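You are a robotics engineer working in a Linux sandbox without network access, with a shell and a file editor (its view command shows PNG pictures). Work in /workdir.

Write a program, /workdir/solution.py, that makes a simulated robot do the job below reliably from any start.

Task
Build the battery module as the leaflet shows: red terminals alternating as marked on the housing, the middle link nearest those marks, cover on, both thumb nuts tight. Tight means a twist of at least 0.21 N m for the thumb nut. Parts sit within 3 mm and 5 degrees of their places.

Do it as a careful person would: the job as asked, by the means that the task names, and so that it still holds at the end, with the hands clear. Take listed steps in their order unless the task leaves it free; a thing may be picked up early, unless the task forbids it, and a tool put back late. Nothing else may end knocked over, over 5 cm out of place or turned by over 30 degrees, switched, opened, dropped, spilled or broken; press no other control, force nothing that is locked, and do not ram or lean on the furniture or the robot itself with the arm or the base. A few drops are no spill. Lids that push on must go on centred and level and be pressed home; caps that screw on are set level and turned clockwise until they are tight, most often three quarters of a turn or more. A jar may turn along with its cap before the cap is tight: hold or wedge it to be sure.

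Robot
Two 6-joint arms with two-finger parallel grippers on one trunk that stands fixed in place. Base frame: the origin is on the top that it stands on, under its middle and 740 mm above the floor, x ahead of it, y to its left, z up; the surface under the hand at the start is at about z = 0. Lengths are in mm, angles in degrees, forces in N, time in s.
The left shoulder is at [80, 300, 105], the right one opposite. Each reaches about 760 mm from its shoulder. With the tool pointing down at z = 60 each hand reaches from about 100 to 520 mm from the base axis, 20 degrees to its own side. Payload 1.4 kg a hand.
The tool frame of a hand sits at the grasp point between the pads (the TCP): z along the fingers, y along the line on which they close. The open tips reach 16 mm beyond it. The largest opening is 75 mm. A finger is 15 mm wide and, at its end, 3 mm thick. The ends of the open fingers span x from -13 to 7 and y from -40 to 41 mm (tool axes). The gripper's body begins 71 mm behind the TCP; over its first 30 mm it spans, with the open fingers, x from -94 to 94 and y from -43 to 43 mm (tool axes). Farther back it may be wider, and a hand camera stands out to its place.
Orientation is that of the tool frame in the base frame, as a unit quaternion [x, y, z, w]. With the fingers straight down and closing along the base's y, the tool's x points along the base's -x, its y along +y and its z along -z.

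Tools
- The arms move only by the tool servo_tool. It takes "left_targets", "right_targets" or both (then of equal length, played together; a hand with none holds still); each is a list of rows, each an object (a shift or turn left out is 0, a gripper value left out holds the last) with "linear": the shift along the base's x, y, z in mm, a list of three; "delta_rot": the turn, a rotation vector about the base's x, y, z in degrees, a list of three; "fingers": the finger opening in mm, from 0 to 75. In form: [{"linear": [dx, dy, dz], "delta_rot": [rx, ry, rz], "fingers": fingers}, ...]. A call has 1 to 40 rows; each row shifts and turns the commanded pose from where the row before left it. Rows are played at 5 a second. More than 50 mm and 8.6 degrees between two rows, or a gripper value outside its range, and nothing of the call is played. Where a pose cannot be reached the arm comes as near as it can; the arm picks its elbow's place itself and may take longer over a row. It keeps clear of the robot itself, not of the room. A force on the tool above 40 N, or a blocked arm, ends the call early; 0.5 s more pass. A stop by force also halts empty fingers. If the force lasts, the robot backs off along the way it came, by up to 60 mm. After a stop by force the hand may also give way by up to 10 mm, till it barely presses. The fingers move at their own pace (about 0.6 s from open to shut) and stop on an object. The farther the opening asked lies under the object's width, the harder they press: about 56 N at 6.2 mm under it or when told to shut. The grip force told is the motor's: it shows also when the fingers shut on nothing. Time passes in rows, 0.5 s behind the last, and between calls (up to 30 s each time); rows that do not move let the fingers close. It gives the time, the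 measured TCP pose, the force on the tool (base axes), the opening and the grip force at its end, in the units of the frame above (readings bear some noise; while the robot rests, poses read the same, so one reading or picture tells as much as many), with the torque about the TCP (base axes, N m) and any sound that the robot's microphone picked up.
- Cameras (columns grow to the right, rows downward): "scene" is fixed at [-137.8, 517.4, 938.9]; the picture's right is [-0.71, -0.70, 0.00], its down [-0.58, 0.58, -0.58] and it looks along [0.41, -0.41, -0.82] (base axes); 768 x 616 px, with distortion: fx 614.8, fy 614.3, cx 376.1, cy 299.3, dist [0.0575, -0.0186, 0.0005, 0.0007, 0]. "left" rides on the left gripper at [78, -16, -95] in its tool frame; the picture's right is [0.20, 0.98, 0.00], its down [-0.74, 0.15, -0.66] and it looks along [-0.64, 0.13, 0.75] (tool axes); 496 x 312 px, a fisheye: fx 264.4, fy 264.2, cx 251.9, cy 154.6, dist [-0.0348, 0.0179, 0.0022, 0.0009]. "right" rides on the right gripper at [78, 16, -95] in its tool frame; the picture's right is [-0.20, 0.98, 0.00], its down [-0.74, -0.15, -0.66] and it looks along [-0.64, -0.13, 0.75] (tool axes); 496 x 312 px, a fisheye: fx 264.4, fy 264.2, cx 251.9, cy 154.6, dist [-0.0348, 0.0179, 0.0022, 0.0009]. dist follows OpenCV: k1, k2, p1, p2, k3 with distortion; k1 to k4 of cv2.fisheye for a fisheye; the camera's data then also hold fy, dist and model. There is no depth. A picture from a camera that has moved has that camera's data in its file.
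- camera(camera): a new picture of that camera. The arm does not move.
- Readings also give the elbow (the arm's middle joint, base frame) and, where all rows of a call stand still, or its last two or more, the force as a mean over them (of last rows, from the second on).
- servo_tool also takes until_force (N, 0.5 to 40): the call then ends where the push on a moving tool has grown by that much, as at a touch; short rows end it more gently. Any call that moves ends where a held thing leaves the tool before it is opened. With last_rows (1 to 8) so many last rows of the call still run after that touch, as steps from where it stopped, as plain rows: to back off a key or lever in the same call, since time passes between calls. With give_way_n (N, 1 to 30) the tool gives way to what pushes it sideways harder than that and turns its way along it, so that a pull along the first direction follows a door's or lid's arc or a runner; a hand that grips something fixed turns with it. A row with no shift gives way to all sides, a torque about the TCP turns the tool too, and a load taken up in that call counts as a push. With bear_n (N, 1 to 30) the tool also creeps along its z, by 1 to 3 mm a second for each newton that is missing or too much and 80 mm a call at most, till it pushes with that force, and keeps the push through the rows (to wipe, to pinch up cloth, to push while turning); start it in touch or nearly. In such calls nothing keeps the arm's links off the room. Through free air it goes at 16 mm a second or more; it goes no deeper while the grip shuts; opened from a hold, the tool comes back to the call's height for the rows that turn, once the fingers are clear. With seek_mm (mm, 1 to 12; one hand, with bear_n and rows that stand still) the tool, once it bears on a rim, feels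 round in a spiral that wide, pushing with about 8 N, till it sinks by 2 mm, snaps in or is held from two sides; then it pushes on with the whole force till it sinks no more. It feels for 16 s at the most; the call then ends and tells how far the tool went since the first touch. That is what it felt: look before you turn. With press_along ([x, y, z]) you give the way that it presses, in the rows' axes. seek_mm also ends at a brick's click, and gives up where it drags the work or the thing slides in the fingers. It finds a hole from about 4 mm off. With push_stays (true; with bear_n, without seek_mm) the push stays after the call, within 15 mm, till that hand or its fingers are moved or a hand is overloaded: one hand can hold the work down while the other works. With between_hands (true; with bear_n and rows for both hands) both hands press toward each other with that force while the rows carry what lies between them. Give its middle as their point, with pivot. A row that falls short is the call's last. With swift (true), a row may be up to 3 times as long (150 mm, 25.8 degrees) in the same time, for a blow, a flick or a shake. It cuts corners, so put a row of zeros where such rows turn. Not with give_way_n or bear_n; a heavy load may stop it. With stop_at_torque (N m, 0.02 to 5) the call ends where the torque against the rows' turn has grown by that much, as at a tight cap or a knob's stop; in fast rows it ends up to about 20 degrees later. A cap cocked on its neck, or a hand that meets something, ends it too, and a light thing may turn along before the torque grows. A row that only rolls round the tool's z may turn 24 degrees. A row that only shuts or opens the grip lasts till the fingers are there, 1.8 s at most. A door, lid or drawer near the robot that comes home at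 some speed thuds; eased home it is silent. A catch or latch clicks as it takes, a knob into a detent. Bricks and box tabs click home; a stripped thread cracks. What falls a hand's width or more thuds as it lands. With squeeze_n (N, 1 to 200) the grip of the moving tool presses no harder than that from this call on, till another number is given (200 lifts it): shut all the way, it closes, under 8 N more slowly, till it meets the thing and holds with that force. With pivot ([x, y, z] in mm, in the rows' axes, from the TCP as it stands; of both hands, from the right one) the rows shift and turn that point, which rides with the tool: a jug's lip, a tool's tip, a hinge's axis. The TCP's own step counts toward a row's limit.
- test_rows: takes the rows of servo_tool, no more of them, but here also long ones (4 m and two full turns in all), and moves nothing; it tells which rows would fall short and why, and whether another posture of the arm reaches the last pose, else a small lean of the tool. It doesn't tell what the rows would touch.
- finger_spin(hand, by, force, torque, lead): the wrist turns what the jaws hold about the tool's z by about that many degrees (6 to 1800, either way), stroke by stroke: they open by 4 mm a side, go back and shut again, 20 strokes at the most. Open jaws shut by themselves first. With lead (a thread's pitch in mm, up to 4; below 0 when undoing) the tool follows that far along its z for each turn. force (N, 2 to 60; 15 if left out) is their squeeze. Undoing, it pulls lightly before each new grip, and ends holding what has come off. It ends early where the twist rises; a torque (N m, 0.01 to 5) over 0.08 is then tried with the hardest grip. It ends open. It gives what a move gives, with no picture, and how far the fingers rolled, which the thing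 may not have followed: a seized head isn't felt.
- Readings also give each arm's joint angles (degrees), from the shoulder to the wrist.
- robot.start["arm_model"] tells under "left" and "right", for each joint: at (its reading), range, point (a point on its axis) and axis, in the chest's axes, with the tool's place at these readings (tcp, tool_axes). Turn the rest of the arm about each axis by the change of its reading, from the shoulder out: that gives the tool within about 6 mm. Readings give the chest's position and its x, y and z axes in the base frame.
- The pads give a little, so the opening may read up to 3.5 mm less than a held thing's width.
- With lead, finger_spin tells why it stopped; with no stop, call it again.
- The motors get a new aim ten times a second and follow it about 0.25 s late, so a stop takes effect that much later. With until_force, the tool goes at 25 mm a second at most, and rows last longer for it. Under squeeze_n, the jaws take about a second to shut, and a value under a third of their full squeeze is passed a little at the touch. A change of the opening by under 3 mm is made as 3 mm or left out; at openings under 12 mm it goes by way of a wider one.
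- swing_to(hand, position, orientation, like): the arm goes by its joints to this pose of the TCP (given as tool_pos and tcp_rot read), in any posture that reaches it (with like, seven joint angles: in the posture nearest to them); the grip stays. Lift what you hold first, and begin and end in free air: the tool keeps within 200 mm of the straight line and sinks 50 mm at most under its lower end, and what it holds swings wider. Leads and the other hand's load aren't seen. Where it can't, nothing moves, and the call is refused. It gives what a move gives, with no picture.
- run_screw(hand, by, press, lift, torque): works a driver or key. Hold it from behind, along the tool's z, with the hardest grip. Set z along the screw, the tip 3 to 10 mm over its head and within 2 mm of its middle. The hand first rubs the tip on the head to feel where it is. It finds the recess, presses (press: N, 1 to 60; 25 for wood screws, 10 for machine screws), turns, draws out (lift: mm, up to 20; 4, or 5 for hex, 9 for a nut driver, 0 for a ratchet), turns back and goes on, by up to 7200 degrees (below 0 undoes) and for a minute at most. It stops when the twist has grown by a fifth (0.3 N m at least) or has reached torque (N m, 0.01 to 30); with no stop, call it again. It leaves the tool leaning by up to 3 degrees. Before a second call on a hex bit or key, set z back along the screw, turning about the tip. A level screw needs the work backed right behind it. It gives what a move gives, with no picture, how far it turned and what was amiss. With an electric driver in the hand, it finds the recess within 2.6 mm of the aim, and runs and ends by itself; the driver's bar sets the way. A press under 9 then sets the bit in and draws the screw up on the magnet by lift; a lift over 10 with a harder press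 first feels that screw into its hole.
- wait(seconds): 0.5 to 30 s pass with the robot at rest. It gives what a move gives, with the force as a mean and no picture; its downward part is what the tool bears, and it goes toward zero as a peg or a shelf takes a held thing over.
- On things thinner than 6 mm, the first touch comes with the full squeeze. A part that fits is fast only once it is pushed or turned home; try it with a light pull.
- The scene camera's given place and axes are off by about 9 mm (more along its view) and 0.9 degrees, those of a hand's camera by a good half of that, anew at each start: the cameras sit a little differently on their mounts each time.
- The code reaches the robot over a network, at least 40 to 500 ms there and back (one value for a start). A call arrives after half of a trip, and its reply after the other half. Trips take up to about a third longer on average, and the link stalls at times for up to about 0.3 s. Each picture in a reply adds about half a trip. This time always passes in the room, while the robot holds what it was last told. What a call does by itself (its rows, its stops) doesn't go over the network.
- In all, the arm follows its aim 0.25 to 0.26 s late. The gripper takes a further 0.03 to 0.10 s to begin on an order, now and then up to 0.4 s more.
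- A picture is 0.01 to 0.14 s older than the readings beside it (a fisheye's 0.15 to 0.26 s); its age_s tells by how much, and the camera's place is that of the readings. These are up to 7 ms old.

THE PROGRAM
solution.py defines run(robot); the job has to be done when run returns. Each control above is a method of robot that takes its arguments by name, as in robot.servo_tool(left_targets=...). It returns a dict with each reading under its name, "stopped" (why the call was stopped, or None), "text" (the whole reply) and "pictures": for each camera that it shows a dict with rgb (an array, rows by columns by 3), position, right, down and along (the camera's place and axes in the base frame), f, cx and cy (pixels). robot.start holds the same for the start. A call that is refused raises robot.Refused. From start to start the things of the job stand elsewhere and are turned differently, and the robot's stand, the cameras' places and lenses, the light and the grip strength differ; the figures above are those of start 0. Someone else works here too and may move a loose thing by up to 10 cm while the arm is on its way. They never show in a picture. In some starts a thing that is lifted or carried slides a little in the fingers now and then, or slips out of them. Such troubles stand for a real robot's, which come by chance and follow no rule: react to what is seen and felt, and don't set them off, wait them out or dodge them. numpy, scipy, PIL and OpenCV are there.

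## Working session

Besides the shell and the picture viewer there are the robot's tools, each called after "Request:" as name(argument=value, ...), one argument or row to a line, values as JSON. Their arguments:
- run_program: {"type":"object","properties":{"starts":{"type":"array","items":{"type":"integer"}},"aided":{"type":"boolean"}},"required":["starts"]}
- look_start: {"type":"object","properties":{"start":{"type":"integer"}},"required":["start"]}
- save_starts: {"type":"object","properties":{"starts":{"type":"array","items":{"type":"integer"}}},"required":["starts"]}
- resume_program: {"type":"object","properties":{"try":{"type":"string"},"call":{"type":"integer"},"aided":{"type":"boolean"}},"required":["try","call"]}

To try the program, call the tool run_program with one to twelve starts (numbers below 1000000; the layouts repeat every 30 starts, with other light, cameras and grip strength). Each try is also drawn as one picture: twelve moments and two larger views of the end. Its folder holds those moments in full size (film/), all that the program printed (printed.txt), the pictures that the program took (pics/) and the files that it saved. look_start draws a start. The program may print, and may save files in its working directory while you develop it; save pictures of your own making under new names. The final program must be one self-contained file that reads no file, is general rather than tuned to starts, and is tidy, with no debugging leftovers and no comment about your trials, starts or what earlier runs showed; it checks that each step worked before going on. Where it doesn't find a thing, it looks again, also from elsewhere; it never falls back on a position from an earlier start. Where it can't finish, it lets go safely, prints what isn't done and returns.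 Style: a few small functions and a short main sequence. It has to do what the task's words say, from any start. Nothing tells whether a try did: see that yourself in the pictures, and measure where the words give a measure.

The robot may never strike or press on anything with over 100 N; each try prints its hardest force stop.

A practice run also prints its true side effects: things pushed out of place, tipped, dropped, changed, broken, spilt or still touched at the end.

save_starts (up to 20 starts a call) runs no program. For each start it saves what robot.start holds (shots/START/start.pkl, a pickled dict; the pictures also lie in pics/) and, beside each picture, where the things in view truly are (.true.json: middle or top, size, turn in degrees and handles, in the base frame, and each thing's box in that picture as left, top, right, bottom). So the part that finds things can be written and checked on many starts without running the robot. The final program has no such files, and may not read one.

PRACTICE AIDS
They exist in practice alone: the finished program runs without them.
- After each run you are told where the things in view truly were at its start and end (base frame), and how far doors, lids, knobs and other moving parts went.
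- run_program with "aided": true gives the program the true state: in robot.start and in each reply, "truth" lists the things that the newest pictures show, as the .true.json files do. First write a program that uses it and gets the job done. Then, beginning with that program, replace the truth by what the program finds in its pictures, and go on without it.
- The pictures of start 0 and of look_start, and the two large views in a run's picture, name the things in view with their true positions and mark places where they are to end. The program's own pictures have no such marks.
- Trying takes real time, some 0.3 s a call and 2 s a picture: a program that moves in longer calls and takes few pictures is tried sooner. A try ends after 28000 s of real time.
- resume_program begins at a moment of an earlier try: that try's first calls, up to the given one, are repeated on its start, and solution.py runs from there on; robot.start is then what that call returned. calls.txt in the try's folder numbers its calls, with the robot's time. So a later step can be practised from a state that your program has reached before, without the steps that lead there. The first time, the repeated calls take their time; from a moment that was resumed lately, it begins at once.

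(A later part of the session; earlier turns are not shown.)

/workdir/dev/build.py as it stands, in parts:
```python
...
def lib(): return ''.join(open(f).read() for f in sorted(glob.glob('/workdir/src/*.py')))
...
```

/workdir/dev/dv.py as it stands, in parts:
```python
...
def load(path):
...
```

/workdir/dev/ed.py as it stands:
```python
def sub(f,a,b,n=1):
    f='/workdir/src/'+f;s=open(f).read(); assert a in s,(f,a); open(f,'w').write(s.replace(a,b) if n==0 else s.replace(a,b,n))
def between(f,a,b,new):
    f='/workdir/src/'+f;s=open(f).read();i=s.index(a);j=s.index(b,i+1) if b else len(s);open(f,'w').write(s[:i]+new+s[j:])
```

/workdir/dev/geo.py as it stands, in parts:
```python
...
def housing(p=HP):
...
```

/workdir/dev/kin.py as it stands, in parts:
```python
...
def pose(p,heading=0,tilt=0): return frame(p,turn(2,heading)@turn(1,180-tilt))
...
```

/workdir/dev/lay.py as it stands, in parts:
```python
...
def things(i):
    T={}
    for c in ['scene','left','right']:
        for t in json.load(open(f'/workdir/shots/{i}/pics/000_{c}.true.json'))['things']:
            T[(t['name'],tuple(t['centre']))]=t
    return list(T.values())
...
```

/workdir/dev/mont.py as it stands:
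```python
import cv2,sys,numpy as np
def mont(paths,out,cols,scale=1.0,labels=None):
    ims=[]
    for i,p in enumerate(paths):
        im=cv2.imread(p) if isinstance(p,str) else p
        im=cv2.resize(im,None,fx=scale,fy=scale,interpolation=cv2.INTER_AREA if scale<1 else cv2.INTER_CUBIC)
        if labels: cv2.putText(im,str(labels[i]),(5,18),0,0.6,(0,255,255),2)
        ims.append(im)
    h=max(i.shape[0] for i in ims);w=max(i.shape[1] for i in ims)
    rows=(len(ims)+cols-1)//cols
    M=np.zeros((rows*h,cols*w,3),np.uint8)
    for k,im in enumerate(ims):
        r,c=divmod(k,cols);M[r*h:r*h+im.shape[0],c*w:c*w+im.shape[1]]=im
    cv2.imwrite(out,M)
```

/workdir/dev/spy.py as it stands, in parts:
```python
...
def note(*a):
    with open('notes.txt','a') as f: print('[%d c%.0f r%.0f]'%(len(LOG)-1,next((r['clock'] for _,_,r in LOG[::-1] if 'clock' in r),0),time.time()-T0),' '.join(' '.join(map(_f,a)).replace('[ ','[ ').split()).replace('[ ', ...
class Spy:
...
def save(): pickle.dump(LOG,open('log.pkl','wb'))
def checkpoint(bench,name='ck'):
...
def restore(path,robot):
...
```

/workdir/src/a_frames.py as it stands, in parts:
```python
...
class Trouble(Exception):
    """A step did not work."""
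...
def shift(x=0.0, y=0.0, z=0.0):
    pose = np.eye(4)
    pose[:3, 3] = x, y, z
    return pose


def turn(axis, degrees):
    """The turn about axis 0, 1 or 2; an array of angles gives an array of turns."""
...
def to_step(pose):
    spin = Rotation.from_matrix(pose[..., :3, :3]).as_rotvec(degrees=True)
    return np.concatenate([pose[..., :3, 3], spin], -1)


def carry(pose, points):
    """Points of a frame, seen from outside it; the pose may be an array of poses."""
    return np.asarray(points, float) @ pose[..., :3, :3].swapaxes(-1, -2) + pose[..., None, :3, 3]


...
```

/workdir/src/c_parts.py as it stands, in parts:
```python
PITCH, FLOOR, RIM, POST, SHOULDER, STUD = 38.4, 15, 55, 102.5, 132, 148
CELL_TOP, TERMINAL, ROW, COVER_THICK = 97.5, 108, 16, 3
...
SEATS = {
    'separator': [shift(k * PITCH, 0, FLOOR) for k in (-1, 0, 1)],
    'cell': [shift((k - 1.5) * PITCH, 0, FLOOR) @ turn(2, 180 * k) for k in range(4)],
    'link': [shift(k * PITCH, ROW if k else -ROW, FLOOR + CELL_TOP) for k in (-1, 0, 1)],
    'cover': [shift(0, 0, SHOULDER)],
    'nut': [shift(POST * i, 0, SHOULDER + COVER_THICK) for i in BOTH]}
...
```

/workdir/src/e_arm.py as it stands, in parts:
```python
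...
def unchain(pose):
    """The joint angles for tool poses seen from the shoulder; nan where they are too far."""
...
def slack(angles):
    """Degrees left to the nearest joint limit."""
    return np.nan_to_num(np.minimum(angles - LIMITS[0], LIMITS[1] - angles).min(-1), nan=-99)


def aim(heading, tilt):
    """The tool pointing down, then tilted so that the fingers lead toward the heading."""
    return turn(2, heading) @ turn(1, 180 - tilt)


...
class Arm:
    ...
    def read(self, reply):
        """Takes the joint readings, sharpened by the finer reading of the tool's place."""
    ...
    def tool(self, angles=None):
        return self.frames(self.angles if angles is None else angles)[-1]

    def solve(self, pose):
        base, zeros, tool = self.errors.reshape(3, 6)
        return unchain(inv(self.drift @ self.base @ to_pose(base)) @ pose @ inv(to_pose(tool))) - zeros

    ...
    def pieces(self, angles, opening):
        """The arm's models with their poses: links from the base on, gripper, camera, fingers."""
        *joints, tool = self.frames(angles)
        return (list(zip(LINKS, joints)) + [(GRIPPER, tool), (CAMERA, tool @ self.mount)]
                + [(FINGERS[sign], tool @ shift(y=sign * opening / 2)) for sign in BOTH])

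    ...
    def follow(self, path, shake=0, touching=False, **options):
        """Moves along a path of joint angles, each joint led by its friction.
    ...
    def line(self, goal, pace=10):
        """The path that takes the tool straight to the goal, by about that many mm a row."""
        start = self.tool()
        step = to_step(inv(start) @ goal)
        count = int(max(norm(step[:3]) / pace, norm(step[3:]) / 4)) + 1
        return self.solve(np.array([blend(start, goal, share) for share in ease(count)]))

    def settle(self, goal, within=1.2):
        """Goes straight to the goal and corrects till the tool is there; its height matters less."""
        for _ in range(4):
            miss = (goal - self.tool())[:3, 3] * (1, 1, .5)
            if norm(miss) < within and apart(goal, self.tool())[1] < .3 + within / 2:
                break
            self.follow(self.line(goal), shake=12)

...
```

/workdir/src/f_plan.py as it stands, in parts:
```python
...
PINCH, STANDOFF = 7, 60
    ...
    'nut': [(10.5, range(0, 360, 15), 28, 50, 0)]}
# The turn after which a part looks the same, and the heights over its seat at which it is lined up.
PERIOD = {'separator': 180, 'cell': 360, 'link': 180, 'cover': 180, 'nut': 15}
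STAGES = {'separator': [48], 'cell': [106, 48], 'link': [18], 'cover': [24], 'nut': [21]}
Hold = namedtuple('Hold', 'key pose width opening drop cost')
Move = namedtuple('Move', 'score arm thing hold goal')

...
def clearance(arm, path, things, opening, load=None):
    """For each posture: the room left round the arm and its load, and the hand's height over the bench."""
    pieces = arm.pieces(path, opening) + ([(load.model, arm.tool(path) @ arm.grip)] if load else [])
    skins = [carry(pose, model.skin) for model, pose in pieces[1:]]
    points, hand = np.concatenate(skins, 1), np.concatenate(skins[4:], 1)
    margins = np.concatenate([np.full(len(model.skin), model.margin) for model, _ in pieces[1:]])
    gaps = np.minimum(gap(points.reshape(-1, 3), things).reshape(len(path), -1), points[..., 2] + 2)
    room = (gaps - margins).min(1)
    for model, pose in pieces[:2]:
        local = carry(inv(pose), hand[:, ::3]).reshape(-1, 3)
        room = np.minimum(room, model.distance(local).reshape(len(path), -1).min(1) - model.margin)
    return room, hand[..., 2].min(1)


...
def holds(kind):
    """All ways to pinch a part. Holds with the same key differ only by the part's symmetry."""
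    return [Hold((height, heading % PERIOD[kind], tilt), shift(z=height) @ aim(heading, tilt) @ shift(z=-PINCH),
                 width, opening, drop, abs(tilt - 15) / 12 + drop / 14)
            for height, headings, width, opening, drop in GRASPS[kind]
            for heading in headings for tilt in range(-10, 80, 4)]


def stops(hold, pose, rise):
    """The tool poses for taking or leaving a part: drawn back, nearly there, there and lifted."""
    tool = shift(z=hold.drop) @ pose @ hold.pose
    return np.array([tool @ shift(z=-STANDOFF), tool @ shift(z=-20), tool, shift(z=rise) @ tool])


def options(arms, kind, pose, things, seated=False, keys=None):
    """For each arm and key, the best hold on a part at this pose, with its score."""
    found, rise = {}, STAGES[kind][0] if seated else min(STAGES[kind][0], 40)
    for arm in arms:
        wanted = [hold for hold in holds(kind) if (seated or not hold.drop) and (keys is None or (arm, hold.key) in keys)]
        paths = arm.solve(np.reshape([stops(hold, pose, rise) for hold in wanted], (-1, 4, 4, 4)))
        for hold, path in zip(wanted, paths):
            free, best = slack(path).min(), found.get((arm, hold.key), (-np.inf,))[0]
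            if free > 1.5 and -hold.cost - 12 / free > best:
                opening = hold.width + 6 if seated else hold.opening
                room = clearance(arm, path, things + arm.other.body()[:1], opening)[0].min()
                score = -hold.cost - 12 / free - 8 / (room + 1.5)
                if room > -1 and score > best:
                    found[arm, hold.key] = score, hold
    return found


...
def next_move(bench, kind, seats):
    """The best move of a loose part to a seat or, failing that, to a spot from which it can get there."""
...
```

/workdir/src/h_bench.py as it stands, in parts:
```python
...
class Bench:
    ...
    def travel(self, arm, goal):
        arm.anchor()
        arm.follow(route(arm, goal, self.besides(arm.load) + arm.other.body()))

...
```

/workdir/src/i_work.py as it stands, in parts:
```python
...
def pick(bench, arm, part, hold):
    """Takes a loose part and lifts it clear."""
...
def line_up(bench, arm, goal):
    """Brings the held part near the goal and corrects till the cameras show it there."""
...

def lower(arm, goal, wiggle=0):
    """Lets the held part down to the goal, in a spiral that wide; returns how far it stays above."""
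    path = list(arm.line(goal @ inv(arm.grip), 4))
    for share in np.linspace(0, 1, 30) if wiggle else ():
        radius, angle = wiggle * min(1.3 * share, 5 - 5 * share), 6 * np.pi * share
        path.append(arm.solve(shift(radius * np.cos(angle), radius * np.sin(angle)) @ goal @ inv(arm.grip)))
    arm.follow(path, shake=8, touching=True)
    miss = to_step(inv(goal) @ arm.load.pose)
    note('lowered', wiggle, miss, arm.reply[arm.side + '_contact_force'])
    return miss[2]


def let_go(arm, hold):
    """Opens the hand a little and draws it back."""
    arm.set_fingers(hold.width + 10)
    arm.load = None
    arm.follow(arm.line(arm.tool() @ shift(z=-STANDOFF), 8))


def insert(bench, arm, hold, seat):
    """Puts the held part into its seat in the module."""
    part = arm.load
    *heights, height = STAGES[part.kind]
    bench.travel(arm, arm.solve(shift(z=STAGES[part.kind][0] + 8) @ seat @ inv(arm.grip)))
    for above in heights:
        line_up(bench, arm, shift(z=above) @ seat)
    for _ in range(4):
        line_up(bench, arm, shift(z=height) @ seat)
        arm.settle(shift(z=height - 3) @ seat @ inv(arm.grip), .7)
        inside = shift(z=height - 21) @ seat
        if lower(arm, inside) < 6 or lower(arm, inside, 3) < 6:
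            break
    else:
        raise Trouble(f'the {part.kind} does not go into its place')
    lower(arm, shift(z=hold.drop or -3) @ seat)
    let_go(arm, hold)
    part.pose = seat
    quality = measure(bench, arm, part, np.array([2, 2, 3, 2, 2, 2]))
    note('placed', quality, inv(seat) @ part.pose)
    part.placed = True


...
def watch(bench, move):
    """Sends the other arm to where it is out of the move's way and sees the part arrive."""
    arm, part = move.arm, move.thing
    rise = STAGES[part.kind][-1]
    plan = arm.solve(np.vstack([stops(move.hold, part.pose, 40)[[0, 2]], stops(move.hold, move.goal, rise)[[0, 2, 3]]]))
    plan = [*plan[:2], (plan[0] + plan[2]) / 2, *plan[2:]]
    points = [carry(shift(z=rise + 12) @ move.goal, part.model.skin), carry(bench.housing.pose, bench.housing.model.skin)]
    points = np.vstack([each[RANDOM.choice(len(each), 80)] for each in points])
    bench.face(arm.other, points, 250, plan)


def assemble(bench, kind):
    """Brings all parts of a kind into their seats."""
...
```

View /workdir/dev/a.png

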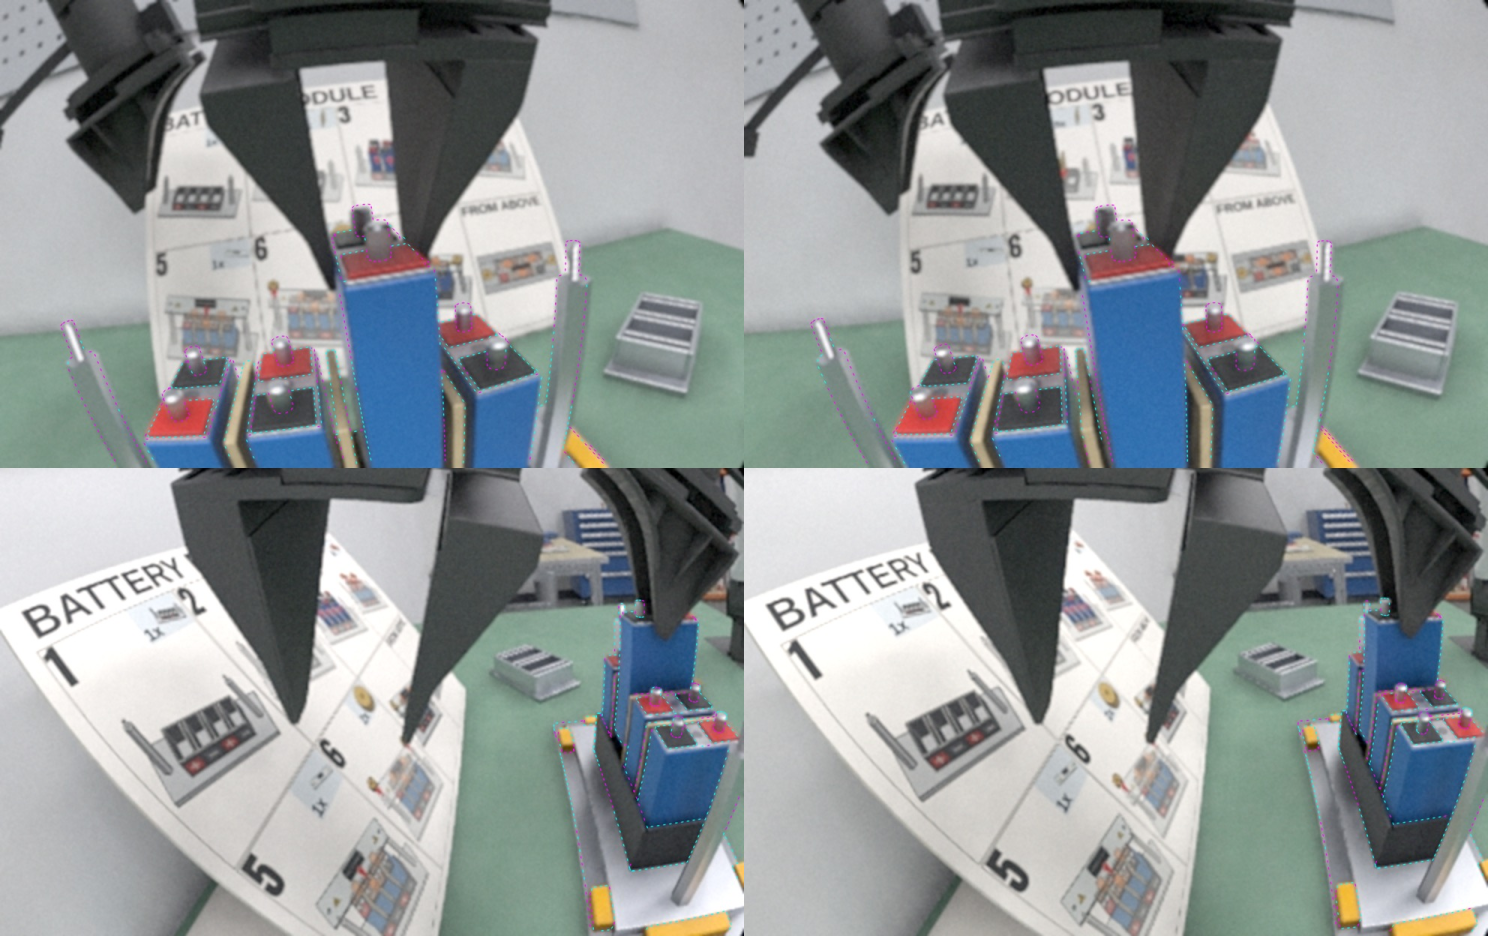

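```bash
cd /workdir/dev; sed -n 234,242p ../runs/012_start3/calls.txt | cut -c1-200; ls ../runs/012_start3/*.pkl | tr '\n' ' ' | sed 's#../runs/012_start3/##g'; cat ed.py build.py; ls ../runs/012_start3/pics | tail -5
```

```text
234 727.5 s camera
235 728.2 s camera
236 734.2 s servo_tool
237 734.6 s camera
238 735.2 s camera
239 740.3 s servo_tool
240 744.2 s servo_tool
241 753.2 s servo_tool
242 755.1 s servo_tool
ck130.pkl ck161.pkl ck190.pkl ck203.pkl ck217.pkl ck25.pkl ck55.pkl ck76.pkl ck99.pkl loc102.pkl loc104.pkl loc133.pkl loc135.pkl loc164.pkl loc167.pkl loc192.pkl loc194.pkl loc206.pkl loc208.pkl loc220.pkl loc222.pkl loc28.pkl loc30.pkl loc57.pkl loc59.pkl loc79.pkl loc81.pkl log.pkl mea113.pkl mea116.pkl mea128.pkl mea142.pkl mea146.pkl mea149.pkl mea159.pkl mea176.pkl mea179.pkl mea188.pkl mea229.pkl mea233.pkl mea236.pkl mea244.pkl mea253.pkl mea264.pkl mea38.pkl mea43.pkl mea53.pkl mea65.pkl mea74.pkl mea87.pkl mea97.pkl def sub(f,a,b,n=1):
    f='/workdir/src/'+f;s=open(f).read(); assert a in s,(f,a); open(f,'w').write(s.replace(a,b) if n==0 else s.replace(a,b,n))
def between(f,a,b,new):
    f='/workdir/src/'+f;s=open(f).read();i=s.index(a);j=s.index(b,i+1) if b else len(s);open(f,'w').write(s[:i]+new+s[j:])
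import glob,sys
def lib(): return ''.join(open(f).read() for f in sorted(glob.glob('/workdir/src/*.py')))
if __name__=='__main__':
    s=lib()
    for f in sys.argv[1:]: s+='\n\n'+open(f).read()
    open('/workdir/solution.py','w').write(s)
301_left.png
311_right.json
311_right.png
312_left.json
312_left.png
```

```bash
cd /workdir/dev; cat > x5.py <<'E'
def run(robot):
    robot=Spy(robot)
    try:
        bench=restore('/workdir/runs/012_start3/mea236.pkl',robot)
        arm=next(a for a in bench.arms if a.load)
        arm.load.pose=arm.tool()@arm.grip
        seat=bench.housing.pose@SEATS['cell'][2]
        for off in [(0,1),(2.5,0),(-2,2),(0,-3)]:
            line_up(bench,arm,shift(z=48)@seat)
            arm.settle(shift(z=44)@seat@shift(*off)@inv(arm.grip),.7)
            note('before',off,inv(seat)@arm.load.pose)
            cmd=arm.command;rd=arm.reading
            r=robot.servo_tool(**{arm.side+'_targets':[{}]*5},bear_n=8,seek_mm=5,press_along=[0,0,-1])
            arm.read(r)
            note('after',inv(seat)@arm.load.pose,r['stopped'],[ (k,v) for k,v in r.items() if k not in robot.first and k not in('text','pictures')],r[arm.side+'_contact_force'])
            arm.command=arm.reading@inv(rd)@cmd
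            arm.follow([arm.angles,arm.angles+1e-3],shake=8,touching=True)
            note('shaken',inv(seat)@arm.load.pose)
            arm.follow(arm.line(shift(z=50)@seat@inv(arm.grip),5),shake=8)
            note('up',inv(seat)@arm.load.pose)
    except Trouble as e: print('TROUBLE',e);note('TROUBLE',e)
    finally:
        save();print('real',time.time()-T0)
E
python3 build.py spy.py x5.py
```

```text
(no output)
```

Request:
resume_program(
  try="012_start3",
  call=236,
)

```text
start 3: the program ran to its end; ended at 1076 s after 86 calls; force stops 0; side effects: mod cell2 is still touched; picture: runs/013_start3/film.png
truly, at the start (base frame, mm): small cell middle [432.0, 171.0, 54.0], turned 120.0 degrees; small cell middle [356.0, 209.0, 54.0], turned 167.0 degrees; small cell middle [532.0, 294.0, 54.0], turned 77.0 degrees; small cell middle [460.0, 370.0, 54.0], turned 90.0 degrees; cell separator middle [426.0, -239.0, 55.0], turned -59.0 degrees; cell link middle [117.0, -77.0, 9.0], turned -7.0 degrees; cell separator middle [448.0, -274.0, 55.0], turned -58.0 degrees; cell link middle [310.0, -264.0, 9.0], turned -66.0 degrees; cell separator middle [470.0, -310.0, 55.0], turned -58.0 degrees; cell link middle [253.0, -368.0, 9.0], turned -176.0 degrees; module cover middle [230.0, 49.0, 13.0], turned 94.0 degrees; thumb nut middle [226.0, 382.0, 8.0], turned 89.0 degrees; thumb nut middle [228.0, -199.0, 8.0], turned -173.0 degrees; slotted holder middle [448.0, -274.0, 17.0], turned -58.0 degrees; module housing middle [373.0, 0.0, 77.0], turned -90.0 degrees; leaflet middle [637.0, -40.0, 133.0], turned -89.0 degrees
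truly, at the end (base frame, mm): small cell middle [373.0, -58.0, 70.0], turned 90.0 degrees; small cell middle [373.0, 19.0, 70.0], turned 91.0 degrees; small cell middle [391.0, -16.0, 110.0], turned -86.0 degrees; small cell middle [373.0, 57.0, 70.0], turned -90.0 degrees; cell separator middle [373.0, 0.0, 63.0], turned -90.0 degrees; cell link middle [117.0, -77.0, 9.0], turned -7.0 degrees; cell separator middle [373.0, -38.0, 63.0], turned -90.0 degrees; cell separator middle [373.0, 37.0, 63.0], turned -90.0 degrees; module cover middle [230.0, 49.0, 13.0], turned 94.0 degrees; thumb nut middle [226.0, 382.0, 8.0], turned 89.0 degrees; thumb nut middle [228.0, -199.0, 8.0], turned -173.0 degrees; module housing middle [373.0, 0.0, 77.0], turned -90.0 degrees; leaflet middle [637.0, -40.0, 133.0], turned -89.0 degrees; slotted holder middle [448.0, -274.0, 17.0], turned -58.0 degrees
real 878.5877115726471
```

```bash
cd /workdir; grep -v measure runs/013_start3/notes.txt | cut -c1-400; head -3 runs/013_start3/calls.txt; tail -2 runs/013_start3/calls.txt
```

```text
[2 c734 r535] miss [2.17 -1.23 0.8 -0.04 -0.44 -1.36]
[4 c744 r544] before (0,1) [-0.2 1.6 44.7 0.2 0.1 -0.1]
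[5 c763 r565] after [-4.3 12.2 40.1 7.7 3.9 -1.7] None [('left_mean force', [-4.1, 0.86, -2.58]), ('right_mean force', [-1.16, -0.74, 7.8]), ("right joints allow a turn about the tool's z of", [70.0, -170.0]), ('the right tool went since the first touch', [0.7, -3.9, -1.2])] [5.8, 2.6, 8.0]
[6 c766 r568] shaken [-3.8 11.5 39.9 7.7 3.9 -2.3]
[7 c770 r573] up [-3.5 -0.9 41.4 -0.2 0 -0.5]
[13 c786 r592] miss [5.02 -16.3 -7.51 -5.06 -0.84 -0.24]
[19 c804 r612] miss [2.15 -3.41 2.99 -3.16 -0.69 1.45]
[24 c818 r629] miss [-0.58 -0.32 1.09 -0.16 0.45 0.84]
[28 c837 r640] before (2.50,0) [2.3 1 45.1 0.2 0.1 0 ]
[29 c858 r662] after [-3.7 11.7 6 7.6 4.4 -0.2] None [('left_mean force', [-0.36, -0.19, -0.74]), ('right_mean force', [-0.13, 2.38, 6.52]), ("right joints allow a turn about the tool's z of", [70.0, -170.0]), ('the right tool went since the first touch', [0.6, -1.1, -1.2])] [6.4, 8.8, 5.8]
[30 c861 r666] shaken [-2.9 12 5.7 7.1 4 -0.6]
[31 c866 r671] up [0.5 -1.9 25.4 -2.3 0 -1.3]
[37 c883 r688] miss [4.66 -10.3 -6.47 -1.38 -0.95 0.94]
[43 c901 r710] miss [7.93 -2.26 -1.7 -0.67 -2.46 -1.26]
[48 c916 r721] miss [-0.82 -0.17 0.85 -0.29 0.7 0.94]
[52 c934 r736] before (-2,2) [-2.9 1.8 43 -0.1 0 -0.1]
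[53 c952 r756] after [-4.9 16.2 40 9.3 3.6 -2.7] None [('left_mean force', [3.34, -1.15, 0.86]), ('right_mean force', [0.14, -0.18, 7.37]), ("right joints allow a turn about the tool's z of", [70.0, -170.0]), ('the right tool went since the first touch', [0.3, -4.5, -2.0])] [4.8, 2.2, 5.9]
[54 c956 r760] shaken [-4.3 16.3 39.7 8.1 3.4 -3.5]
[55 c959 r763] up [-3.9 15.6 41 0.8 -0.7 -0.8]
[61 c976 r780] miss [3.22 -30.44 -6.84 -11.25 -0.93 0.31]
[67 c995 r799] miss [6.94 -18.97 -5.51 -3.74 0.31 -4.99]
[73 c1014 r820] miss [6.54 -0.49 1.52 1.36 -0.29 -1.69]
[79 c1032 r841] miss [4.34 3.15 -0.19 -0.01 0.28 0.37]
[83 c1051 r855] before (0,-3) [3.9 -6.3 42.9 -0.5 -0.4 0 ]
[84 c1069 r873] after [-2.8 5.8 36.4 6.5 1.7 -1.9] None [('left_mean force', [0.9, -0.39, -0.12]), ('right_mean force', [-1.25, 0.21, 7.05]), ("right joints allow a turn about the tool's z of", [80.0, -160.0]), ('the right tool went since the first touch', [1.6, 0.5, -4.3])] [0.8, 0.8, 9.9]
[85 c1072 r875] shaken [-1.6 7.8 36.6 5 1.9 -2.3]
[86 c1076 r879] up [-3.8 15.2 39.6 0.3 -0.6 0.4]
1 3.1 s servo_tool
2 3.6 s camera
3 7.5 s servo_tool
321 1072.5 s servo_tool
322 1076.1 s servo_tool
```

```bash
cd /workdir/dev; cat > t24.py <<'E'
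import build;exec(build.lib())
np.set_printoptions(precision=0,suppress=True,linewidth=200)
for z in (145,155,165,175,200):
    out=[]
    for r in range(220,560,20):
        for t in range(0,60):
            q=unchain(shift(r,0,z-105)@aim(0,t))
            if slack(q)>0: break
        out.append(t)
    print(z,out)
print(list(range(220,560,20)))
E
python3 t24.py; cat lay.py | head -30; cat t15.py
```

```text
145 [0, 0, 0, 0, 0, 0, 0, 1, 3, 6, 8, 11, 14, 18, 22, 26, 30]
155 [0, 0, 0, 0, 0, 0, 1, 3, 5, 7, 10, 13, 16, 19, 23, 27, 31]
165 [0, 0, 0, 0, 0, 1, 3, 5, 7, 9, 12, 14, 17, 21, 25, 29, 33]
175 [0, 0, 0, 1, 2, 3, 5, 7, 9, 11, 13, 16, 19, 22, 26, 30, 34]
200 [6, 6, 6, 7, 7, 9, 10, 11, 13, 15, 17, 20, 23, 26, 30, 34, 38]
[220, 240, 260, 280, 300, 320, 340, 360, 380, 400, 420, 440, 460, 480, 500, 520, 540]
import json,pickle,numpy as np,cv2
def things(i):
    T={}
    for c in ['scene','left','right']:
        for t in json.load(open(f'/workdir/shots/{i}/pics/000_{c}.true.json'))['things']:
            T[(t['name'],tuple(t['centre']))]=t
    return list(T.values())
if __name__=='__main__':
    from mont import mont
    ims=[]
    col={'small cell':(255,0,0),'cell separator':(0,150,150),'cell link':(0,120,255),'module cover':(150,150,150),'thumb nut':(0,200,200),'slotted holder':(90,90,90),'module housing':(0,0,0),'leaflet':(0,200,0)}
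    for i in range(30):
        im=np.full((300,470,3),255,np.uint8)
        P=lambda x,y:(int(250-y/3),int(270-x/3))
        for y in (300,-300):
            cv2.circle(im,P(60,y),15,(0,0,255),1)
            cv2.circle(im,P(60,y),int(480/3),(200,200,255),1)
        cv2.circle(im,P(0,0),15,(0,0,255),1)
        for t in things(i):
            x,y,_=t['centre'];a=np.radians(t['yaw']);sx,sy,_=t['size']
            pts=[P(x+np.cos(a)*u*sx/2-np.sin(a)*v*sy/2,y+np.sin(a)*u*sx/2+np.cos(a)*v*sy/2) for u,v in [(1,1),(1,-1),(-1,-1),(-1,1)]]
            cv2.polylines(im,[np.array(pts)],True,col[t['name']],2)
        ims.append(im)
    mont(ims[:16],'l0.png',4,1,list(range(16)));mont(ims[16:],'l1.png',4,1,list(range(16,30)))
    for i in list(range(30))+[30,31]:
        print(i,[(t['name'][-7:],t['centre'][:2],t['yaw']) for t in things(i) if t['name'] in('module housing','slotted holder','leaflet','module cover')])
    print({(t['name'],tuple(t['size'])) for i in range(40) for t in things(i)})
from dv import *
class B:
    def loose(s,kind): return [t for t in s.things if t.kind==kind and not t.placed]
    def besides(s,t): return [x for x in s.things if x is not t]
for i in map(int,sys.argv[1:]):
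    class R: start=pickle.load(open(f'../shots/{i}/start.pkl','rb'))
    b=B();b.arms=[Arm(R,s) for s in('left','right')];b.arms[0].other=b.arms[1];b.arms[1].other=b.arms[0]
    b.things=true_things(i);b.housing=[t for t in b.things if t.kind=='housing'][0]
    b.things+=[Thing('mast',shift()),Thing('wall',b.housing.pose@shift(y=372))]
    t0=time.time();out=[]
    for kind,seats in SEATS.items():
        seats=[b.housing.pose@s for s in seats];n=0
        while seats and b.loose(kind) and n<8:
            n+=1
            try: m=next_move(b,kind,seats)
            except Trouble as e: out.append('FAIL '+kind);break
            m.thing.pose=m.goal;k=[j for j,s in enumerate(seats) if apart(s,m.goal)[0]<1]
            if k: seats.pop(k[0]);m.thing.placed=True
            out.append('%s%s%s w%d t%d %.0f'%('' if k else 'RELAY ',kind[:3],m.arm.side[0].upper(),m.hold.width,m.hold.key[2],m.score))
        for s in seats: t=Thing(kind,s);t.placed=True;b.things.append(t)
    print(i,' | '.join(out),'%.0fs'%(time.time()-t0),flush=True)
```

```bash
cd /workdir/dev; cat dv.py dv2.py; python3 -c "
from lay import things
print({(t['name'],tuple(t['size'])) for i in range(3) for t in things(i)})
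print([t for t in things(0) if 'cover' in t['name'] or 'nut' in t['name']])"
```

```text
import build;exec(build.lib())
def note(*a): print(*[np.round(to_step(x),1) if isinstance(x,np.ndarray) and x.shape==(4,4) else round(float(x),2) if isinstance(x,(float,np.floating)) else x for x in a])
import pickle,sys,time,json
from mont import mont
from lay import things as truth
np.set_printoptions(precision=2,suppress=True,linewidth=220)
KIND={'small cell':'cell','cell link':'link','thumb nut':'nut','cell separator':'separator','module cover':'cover','slotted holder':'holder','module housing':'housing','leaflet':'leaflet'}
def tpose(t): return shift(*t['centre'][:2],0 if 'hous' in t['name'] else t['foot_top_z'][0])@turn(2,t['yaw'])
def true_things(i): return [Thing(KIND[t['name']],tpose(t)) for t in truth(i%30)]
def draw(view,things,scene=None,k=2,gamma=.7):
    im=cv2.resize((np.clip(view.image[...,::-1],0,1)**gamma*255).astype(np.uint8),None,fx=k,fy=k,interpolation=cv2.INTER_CUBIC)
    for th in things:
        o=Outline(view,th,scene or things)
        for u,t in zip(o.pixels,o.tangents):
            p=(u+.5)*k-.5
            cv2.line(im,tuple(((p-t*k*.8)*16).astype(int)),tuple(((p+t*k*.8)*16).astype(int)),(255,0,255),1,cv2.LINE_AA,4)
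    return im[::-1,::-1].copy() if view.fisheye else im
def load(path):
    L=pickle.load(open(path,'rb'))
    class R: start=L[0][2]
    A={s:Arm(R,s) for s in('left','right')};V=[]
    for n,k,r in L[1:]:
        if n=='camera':
            v=View(r['pictures'][k['camera']]);v.arm=a=A.get(k['camera']);v.state=[(x.angles,x.opening) for x in A.values()]
            if a: v.angles=a.angles;v.opening=a.opening;v.pose=a.tool()@a.mount
            v.blockers=[(m,inv(v.pose)@p) for x in A.values() for m,p in x.pieces(x.angles,x.opening) if not(x is a and m is CAMERA)]
            V.append(v)
        elif 'clock' in r:
            for a in A.values(): a.read(r)
    return list(A.values()),V
from dv import *
class Replay:
    """Feeds logged replies to the library code, as long as it makes the same kind of calls."""
    def __init__(s,path): s.L=pickle.load(open(path,'rb'));s.start=s.L[0][2];s.k=0
def replay(path,upto=None,bench=None):
    R=Replay(path);b=bench or Bench(R);V=[]
    for k,(n,kw,r) in enumerate(R.L[1:upto],1):
        if n=='camera':
            a={x.side:x for x in b.arms}.get(kw['camera']);v=View(r['pictures'][kw['camera']],a);v.postures={x:(x.angles,x.opening) for x in b.arms};v.k=k;V.append(b.stage(v))
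        elif 'clock' in r:
            for a in b.arms: a.read(r)
    return b,V
{('slotted holder', (124.0, 74.0, 34.0)), ('small cell', (26.0, 56.0, 108.0)), ('cell separator', (4.0, 56.0, 94.0)), ('leaflet', (420.0, 193.0, 265.0)), ('module housing', (240.0, 100.0, 142.0)), ('cell link', (56.0, 17.0, 17.0)), ('thumb nut', (28.0, 28.0, 16.0)), ('module cover', (232.0, 58.0, 25.0))}
[{'name': 'module cover', 'centre': [237.0, 210.0, 13.0], 'size': [232.0, 58.0, 25.0], 'yaw': -79.0, 'tilt': 0, 'foot_top_z': [0.0, 25.0]}, {'name': 'thumb nut', 'centre': [405.0, 307.0, 8.0], 'size': [28.0, 28.0, 16.0], 'yaw': 102.0, 'tilt': 0, 'foot_top_z': [0.0, 16.0]}, {'name': 'thumb nut', 'centre': [109.0, -101.0, 8.0], 'size': [28.0, 28.0, 16.0], 'yaw': 172.0, 'tilt': 0, 'foot_top_z': [0.0, 16.0]}]
```

```bash
cd /workdir/dev; cat > e1.py <<'E'
from ed import *
sub('c_parts.py',"ROW if k else -ROW, FLOOR + CELL_TOP)","ROW if k else -ROW, FLOOR + CELL_TOP + 2)")
sub('f_plan.py',"""    room = (gaps - margins).min(1)
""","""    # The wrist must not pass over the shoulder, where the arm would have to flip.
    room = np.minimum((gaps - margins).min(1), (inv(pieces[0][1]) @ pieces[4][1])[:, 0, 3] - 40)
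""")
sub('f_plan.py',"""# The turn after which a part looks the same, and the heights over its seat at which it is lined up.
PERIOD = {'separator': 180, 'cell': 360, 'link': 180, 'cover': 180, 'nut': 15}
STAGES = {'separator': [48], 'cell': [106, 48], 'link': [18], 'cover': [24], 'nut': [21]}
""","""# The turn after which a part looks the same, and the heights over its seat at which it is lined up.
PERIOD = {'separator': 180, 'cell': 360, 'link': 180, 'cover': 180, 'nut': 15}
STAGES = {'separator': [48], 'cell': [106, 48], 'link': [18], 'cover': [24], 'nut': [21]}
STROKE = 100
""")
sub('f_plan.py',"""def stops(hold, pose, rise):
    \"\"\"The tool poses for taking or leaving a part: drawn back, nearly there, there and lifted.\"\"\"
    tool = shift(z=hold.drop) @ pose @ hold.pose
    return np.array([tool @ shift(z=-STANDOFF), tool @ shift(z=-20), tool, shift(z=rise) @ tool])
""","""def stops(hold, pose, rise, turns=()):
    \"\"\"The tool poses for taking or leaving a part: drawn back, nearly there, there, lifted and turned.\"\"\"
    tool = shift(z=hold.drop) @ pose @ hold.pose
    turned = [shift(z=above) @ pose @ turn(2, angle) @ hold.pose for angle in turns for above in (0, rise)]
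    return np.array([tool @ shift(z=-STANDOFF), tool @ shift(z=-20), tool, shift(z=rise) @ tool, *turned])
""")
sub('f_plan.py',"""    for arm in arms:
        wanted = [hold for hold in holds(kind) if (seated or not hold.drop) and (keys is None or (arm, hold.key) in keys)]
        paths = arm.solve(np.reshape([stops(hold, pose, rise) for hold in wanted], (-1, 4, 4, 4)))
""","""    turns = (-STROKE / 2, -STROKE) if seated and kind == 'nut' else ()
    for arm in arms:
        wanted = [hold for hold in holds(kind) if (seated or not hold.drop) and (keys is None or (arm, hold.key) in keys)]
        paths = arm.solve(np.array([stops(hold, pose, rise, turns) for hold in wanted])) if wanted else []
""")
between('i_work.py',"def lower(","def let_go(",'''def lower(arm, goal):
    """Lets the held part down to the goal; returns how far it stays above."""
    arm.follow(arm.line(goal @ inv(arm.grip), 4), shake=8, touching=True)
    miss = to_step(inv(goal) @ arm.load.pose)
    note('lowered', miss, arm.reply[arm.side + '_contact_force'])
    return miss[2]


def feel(bench, arm, seat):
    """Taps the held part down at spots along a widening spiral till it enters its seat."""
    height = STAGES[arm.load.kind][-1]
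    for tap in range(20):
        if tap % 4 == 0:
            line_up(bench, arm, shift(z=height) @ seat)
        aside = carry(turn(2, 137.5 * tap), (.9 * np.sqrt(tap % 16), 0, 0))[0]
        arm.settle(shift(*aside[:2], height - 3) @ seat @ inv(arm.grip), 1 if tap else .7)
        note('tap', tap, inv(seat) @ arm.load.pose)
        if lower(arm, shift(*aside[:2], height - 20) @ seat) < 6:
            return
    raise Trouble(f'the {arm.load.kind} does not go into its place')


''')
between('i_work.py',"    *heights, height = STAGES[part.kind]","    lower(arm, shift(z=hold.drop or -3)",'''    bench.travel(arm, arm.solve(shift(z=STAGES[part.kind][0] + 8) @ seat @ inv(arm.grip)))
    for above in STAGES[part.kind][:-1]:
        line_up(bench, arm, shift(z=above) @ seat)
    feel(bench, arm, seat)
''')
sub('i_work.py',"rise)[[0, 2, 3]]]))","rise)[[0, 2, 3]]]))")
E
python3 e1.py; cat > x5.py <<'E'
def run(robot):
    robot=Spy(robot)
    try:
        bench=restore('/workdir/runs/012_start26/ck267.pkl',robot)
        for kind in ('link','cover'): assemble(bench,kind)
        seats=[bench.housing.pose@s for s in SEATS['nut']]
        move=next_move(bench,'nut',seats)
        note('MOVE', move.arm.side, move.hold.key, move.score, move.thing.pose, move.goal)
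        watch(bench,move);pick(bench,move.arm,move.thing,move.hold);arm=move.arm
        bench.travel(arm, arm.solve(shift(z=29) @ move.goal @ inv(arm.grip)))
        line_up(bench,arm,shift(z=21)@move.goal)
        checkpoint(bench)
        pickle.dump((move.goal,tuple(move.hold)),open('move.pkl','wb'))
    except Trouble as e: print('TROUBLE',e);note('TROUBLE',e)
    finally:
        save();print('real',time.time()-T0)
E
python3 build.py spy.py x5.py; timeout 500 python3 t15.py 26 3
```

```text
26 sepR w4 t18 -3 | sepR w4 t18 -3 | sepR w4 t22 -4 | celL w56 t30 -6 | celR w26 t30 -9 | celL w26 t38 -10 | RELAY celL w56 t14 -12 | celL w56 t34 -7 | linR w17 t26 -6 | linL w17 t22 -6 | linR w17 t22 -6 | covL w60 t30 -6 | nutR w28 t22 -8 | nutL w28 t26 -8 12s
3 sepR w4 t18 -3 | sepR w4 t18 -3 | sepR w4 t22 -4 | celL w56 t34 -6 | celL w26 t46 -11 | RELAY celL w26 t14 -11 | celL w56 t30 -6 | RELAY celL w26 t18 -18 | celR w26 t62 -13 | linR w17 t26 -6 | linL w17 t22 -6 | linR w17 t22 -6 | covL w60 t30 -6 | nutR w28 t22 -8 | nutL w28 t26 -8 11s
```

Request:
resume_program(
  try="012_start26",
  call=267,
)

```text
start 26: the program ran to its end; ended at 981 s after 86 calls; force stops 0; side effects: mod bar0 is still touched; picture: runs/014_start26/film.png
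truly, at the start (base frame, mm): small cell middle [416.0, 249.0, 54.0], turned -88.0 degrees; small cell middle [98.0, 23.0, 54.0], turned 179.0 degrees; small cell middle [98.0, 163.0, 54.0], turned 160.0 degrees; small cell middle [600.0, 291.0, 54.0], turned -2.0 degrees; cell separator middle [475.0, -240.0, 55.0], turned -108.0 degrees; cell link middle [186.0, -79.0, 9.0], turned 178.0 degrees; cell separator middle [462.0, -280.0, 55.0], turned -108.0 degrees; cell link middle [293.0, -206.0, 9.0], turned 100.0 degrees; cell separator middle [449.0, -319.0, 55.0], turned -108.0 degrees; cell link middle [316.0, -281.0, 9.0], turned 123.0 degrees; module cover middle [239.0, 93.0, 13.0], turned 83.0 degrees; thumb nut middle [341.0, 237.0, 8.0], turned -8.0 degrees; thumb nut middle [197.0, -141.0, 8.0], turned -8.0 degrees; slotted holder middle [462.0, -280.0, 17.0], turned -108.0 degrees; module housing middle [373.0, 0.0, 77.0], turned -90.0 degrees; leaflet middle [631.0, -7.0, 133.0], turned -91.0 degrees
truly, at the end (base frame, mm): small cell middle [374.0, -18.0, 70.0], turned -90.0 degrees; small cell middle [374.0, -56.0, 70.0], turned 90.0 degrees; small cell middle [373.0, 19.0, 70.0], turned 90.0 degrees; small cell middle [374.0, 58.0, 70.0], turned -90.0 degrees; cell separator middle [374.0, 38.0, 63.0], turned -90.0 degrees; cell link middle [388.0, -41.0, 133.0], turned -90.0 degrees; cell separator middle [373.0, -38.0, 63.0], turned -90.0 degrees; cell link middle [293.0, -206.0, 9.0], turned 100.0 degrees; cell separator middle [373.0, 0.0, 63.0], turned -90.0 degrees; cell link middle [358.0, 1.0, 123.0], turned -89.0 degrees; module cover middle [239.0, 93.0, 13.0], turned 83.0 degrees; thumb nut middle [341.0, 237.0, 8.0], turned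 -8.0 degrees; thumb nut middle [197.0, -141.0, 8.0], turned -8.0 degrees; module housing middle [373.0, 0.0, 77.0], turned -90.0 degrees; leaflet middle [631.0, -7.0, 133.0], turned -91.0 degrees; slotted holder middle [462.0, -280.0, 17.0], turned -108.0 degrees
TROUBLE the link does not go into its place
real 801.5144309997559
```

```bash
cd /workdir; cut -c1-250 runs/014_start26/notes.txt; ls runs/014_start26/*.jpg
```

```text
[0 c701 r536] MOVE link right (11,0,26) 0 -6.48 [185.3 -87.1 0 0 0 -2.6] [389.2 -48.1 114.5 0 0 89.5] True
[4 c714 r545] locate link (40.69,58) [1.6 -0.6 0 0 0 -1.1] [0 0.4 -0.2 0 0 0 ]
[6 c719 r547] locate link (51.87,71) [-0.2 -0.2 0 0 0 0.2] [-0.1 -0.4 0.2 0.1 0 0.1]
[8 c725 r550] gripped 16.10 55.30 [-0.7 -0.4 -0.6 0.2 -0.1 0 ]
[14 c741 r566] measure link [(37, 62), (47, 59), (17, 32), (188, 248)] [-2.2 0 -0.9 0 2 0 ] [0.5 -0.2 -1.1 0.4 -0.9 -0.1] [0.1 0 0.4 0.1 0 -0.1] [-0.4 0.8 -0.1 0.1 0.1 0.1]
[14 c741 r566] miss [-0.82 -0.8 -3.59 0.3 -0.81 -0.12]
[18 c757 r582] tap 0 [-0.7 -0.5 14.3 0.1 0.1 0 ]
[19 c760 r585] lowered [0.44 0.58 9.91 -0.72 -0.7 -0.06] [0.1, 0.0, 3.4]
[20 c764 r589] tap 1 [1.1 0.2 16.4 -0.1 -0.2 0 ]
[21 c768 r592] lowered [0.22 0.27 9.91 -0.85 -0.78 0.02] [2.2, 1.5, 5.0]
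[23 c775 r599] tap 2 [-0.9 0.4 16.5 -0.1 0 0.1]
[24 c779 r603] lowered [0.33 1.65 9.7 -0.53 -0.62 0.03] [-3.8, -1.5, 1.3]
[25 c782 r606] tap 3 [1.3 -1.1 13.6 0.2 0 0 ]
[26 c786 r610] lowered [0.41 0.96 9.76 -0.5 -0.64 0.03] [1.6, 0.3, 4.0]
[29 c790 r616] measure link [(39, 62), (59, 64), (12, 32), (189, 249)] [0.4 0 -0.9 0 0 0 ] [0.9 0 -0.6 0.3 -0.6 0.7] [0 -0.1 0.1 0 0 0 ] [-0.1 1 -0.1 0.1 0 0 ]
[29 c790 r616] miss [1.73 -1.2 0.61 0.07 -0.64 0.63]
[31 c798 r627] tap 4 [-0.5 1.5 13.3 0.2 0.2 -0.1]
[32 c802 r631] lowered [1.07 0.37 9.76 -0.84 -0.99 0.07] [4.2, 1.4, 4.4]
[35 c813 r639] tap 5 [-0.9 -1.3 15.9 -0.2 0 0.1]
[36 c816 r642] lowered [1.05 0.65 9.6 -0.66 -0.85 0 ] [-1.5, -0.8, 2.3]
[38 c824 r648] tap 6 [1.2 1.1 15.1 0 0.2 -0.1]
[39 c827 r652] lowered [0.76 1.1 9.45 -0.58 -0.86 0.07] [-1.0, -0.3, 3.9]
[42 c838 r659] tap 7 [-2.5 0.4 15.9 -0.1 0.2 0 ]
[43 c842 r663] lowered [1.39 0.76 9.56 -0.9 -1.01 0.25] [-1.2, -1.2, 1.6]
[46 c846 r670] measure link [(37, 62), (62, 67), (11, 32), (191, 248)] [0 0 -0.9 0 2 0 ] [0.1 0 -0.3 0 0.1 -0.1] [0 -0.3 0.5 -0.1 0 0 ] [0.2 0.7 0 0.1 0 0 ]
[46 c846 r670] miss [0.34 -1.42 1.21 -0.33 -0.13 -0.03]
[48 c854 r678] tap 8 [0.9 -3 15.9 -0.1 0 -0.1]
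[49 c858 r682] lowered [1.53 0.69 9.18 -0.67 -0.83 0.18] [3.7, 1.9, 5.6]
[52 c869 r691] tap 9 [0.8 2.7 13.4 0.4 0.2 0 ]
[53 c872 r694] lowered [0.61 0.62 9.07 -0.82 -0.97 0.01] [1.8, 1.7, 4.0]
[56 c883 r702] tap 10 [-2.8 -1.1 15.7 -0.1 0 -0.1]
[57 c887 r707] lowered [-0.22 1.1 8.98 -0.68 -0.59 0.11] [0.4, -0.1, 3.4]
[58 c890 r709] tap 11 [3 -1.3 14 0 -0.1 0.1]
[59 c894 r712] lowered [-0.35 1.26 9.01 -0.53 -0.63 -0.01] [-0.5, -0.1, 2.1]
[62 c898 r719] measure link [(32, 61), (63, 70), (15, 32), (192, 248)] [0.4 0 -1.8 0 2 0 ] [0.6 0 -0.6 0.1 0.4 0.1] [0 -0.3 0.5 -0.1 0 0 ] [0 0.2 0 0 0 0 ]
[62 c898 r719] miss [0.53 -0.38 -0.24 0.28 0.44 -0.14]
[64 c906 r724] tap 12 [-1.5 2.5 13.4 0.1 0.2 0.1]
[65 c910 r728] lowered [-0.86 0.24 9.16 -0.99 -0.64 -0.07] [0.0, 0.9, 2.3]
[68 c921 r735] tap 13 [-0.8 -2.8 15.4 0 0 0.2]
[69 c925 r739] lowered [-0.41 1.76 9.19 -0.54 -0.47 -0.1 ] [4.7, 2.2, 6.3]
[71 c932 r746] tap 14 [3.2 1.6 16.2 -0.1 -0.2 0 ]
[72 c936 r751] lowered [-0.44 1.65 8.82 -0.44 -0.57 -0.08] [-1.0, -0.7, 1.8]
[73 c939 r755] tap 15 [-3.7 1 13.4 0.1 0.1 -0.2]
[74 c943 r759] lowered [-0.01 1.69 9.03 -0.41 -0.5 -0.03] [0.5, -0.3, 3.2]
[77 c947 r763] measure link [(42, 62), (64, 72), (8, 32), (192, 246)] [0.4 0 -0.9 0 0 0 ] [0.4 -0.1 -0.2 0 -0.7 -0.1] [0 -0.2 0.4 0 0 0 ] [0.2 0 -0.1 0 0 -0.1]
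[77 c947 r764] miss [-0.07 -0.48 -0.54 0.17 -0.5 -0.07]
[78 c952 r768] tap 16 [-0.6 0.3 14.5 0.1 0.1 0 ]
[79 c955 r773] lowered [-0.12 1.03 9.38 -0.75 -0.71 0.08] [-2.5, -1.3, 0.0]
[81 c962 r782] tap 17 [-0.3 1.5 14.7 0.1 0.2 0 ]
[82 c966 r787] lowered [-0.29 1.1 9.35 -0.53 -0.71 0.02] [-0.9, -1.3, 3.0]
[83 c970 r789] tap 18 [-0.4 -0.3 16 0 -0.3 0 ]
[84 c973 r794] lowered [0.69 1.67 8.98 -0.4 -0.75 0.1 ] [0.2, -1.0, 2.7]
[85 c977 r797] tap 19 [1.8 -0.8 15.2 -0.2 -0.1 0.1]
[86 c981 r801] lowered [0.12 0.63 9.29 -0.77 -0.56 0.01] [1.8, 1.6, 5.2]
[86 c981 r801] TROUBLE the link does not go into its place
runs/014_start26/v004_loc.jpg
runs/014_start26/v006_loc.jpg
runs/014_start26/v014_mea.jpg
runs/014_start26/v029_mea.jpg
runs/014_start26/v046_mea.jpg
runs/014_start26/v062_mea.jpg
runs/014_start26/v077_mea.jpg
```

```bash
cd /workdir/runs/014_start26; python3 -c "
import sys,cv2;sys.path.insert(0,'/workdir/dev')
im=cv2.imread('v077_mea.jpg');print(im.shape)
cv2.imwrite('/workdir/dev/a.png',im)"
```

```text
(1248, 992, 3)
```

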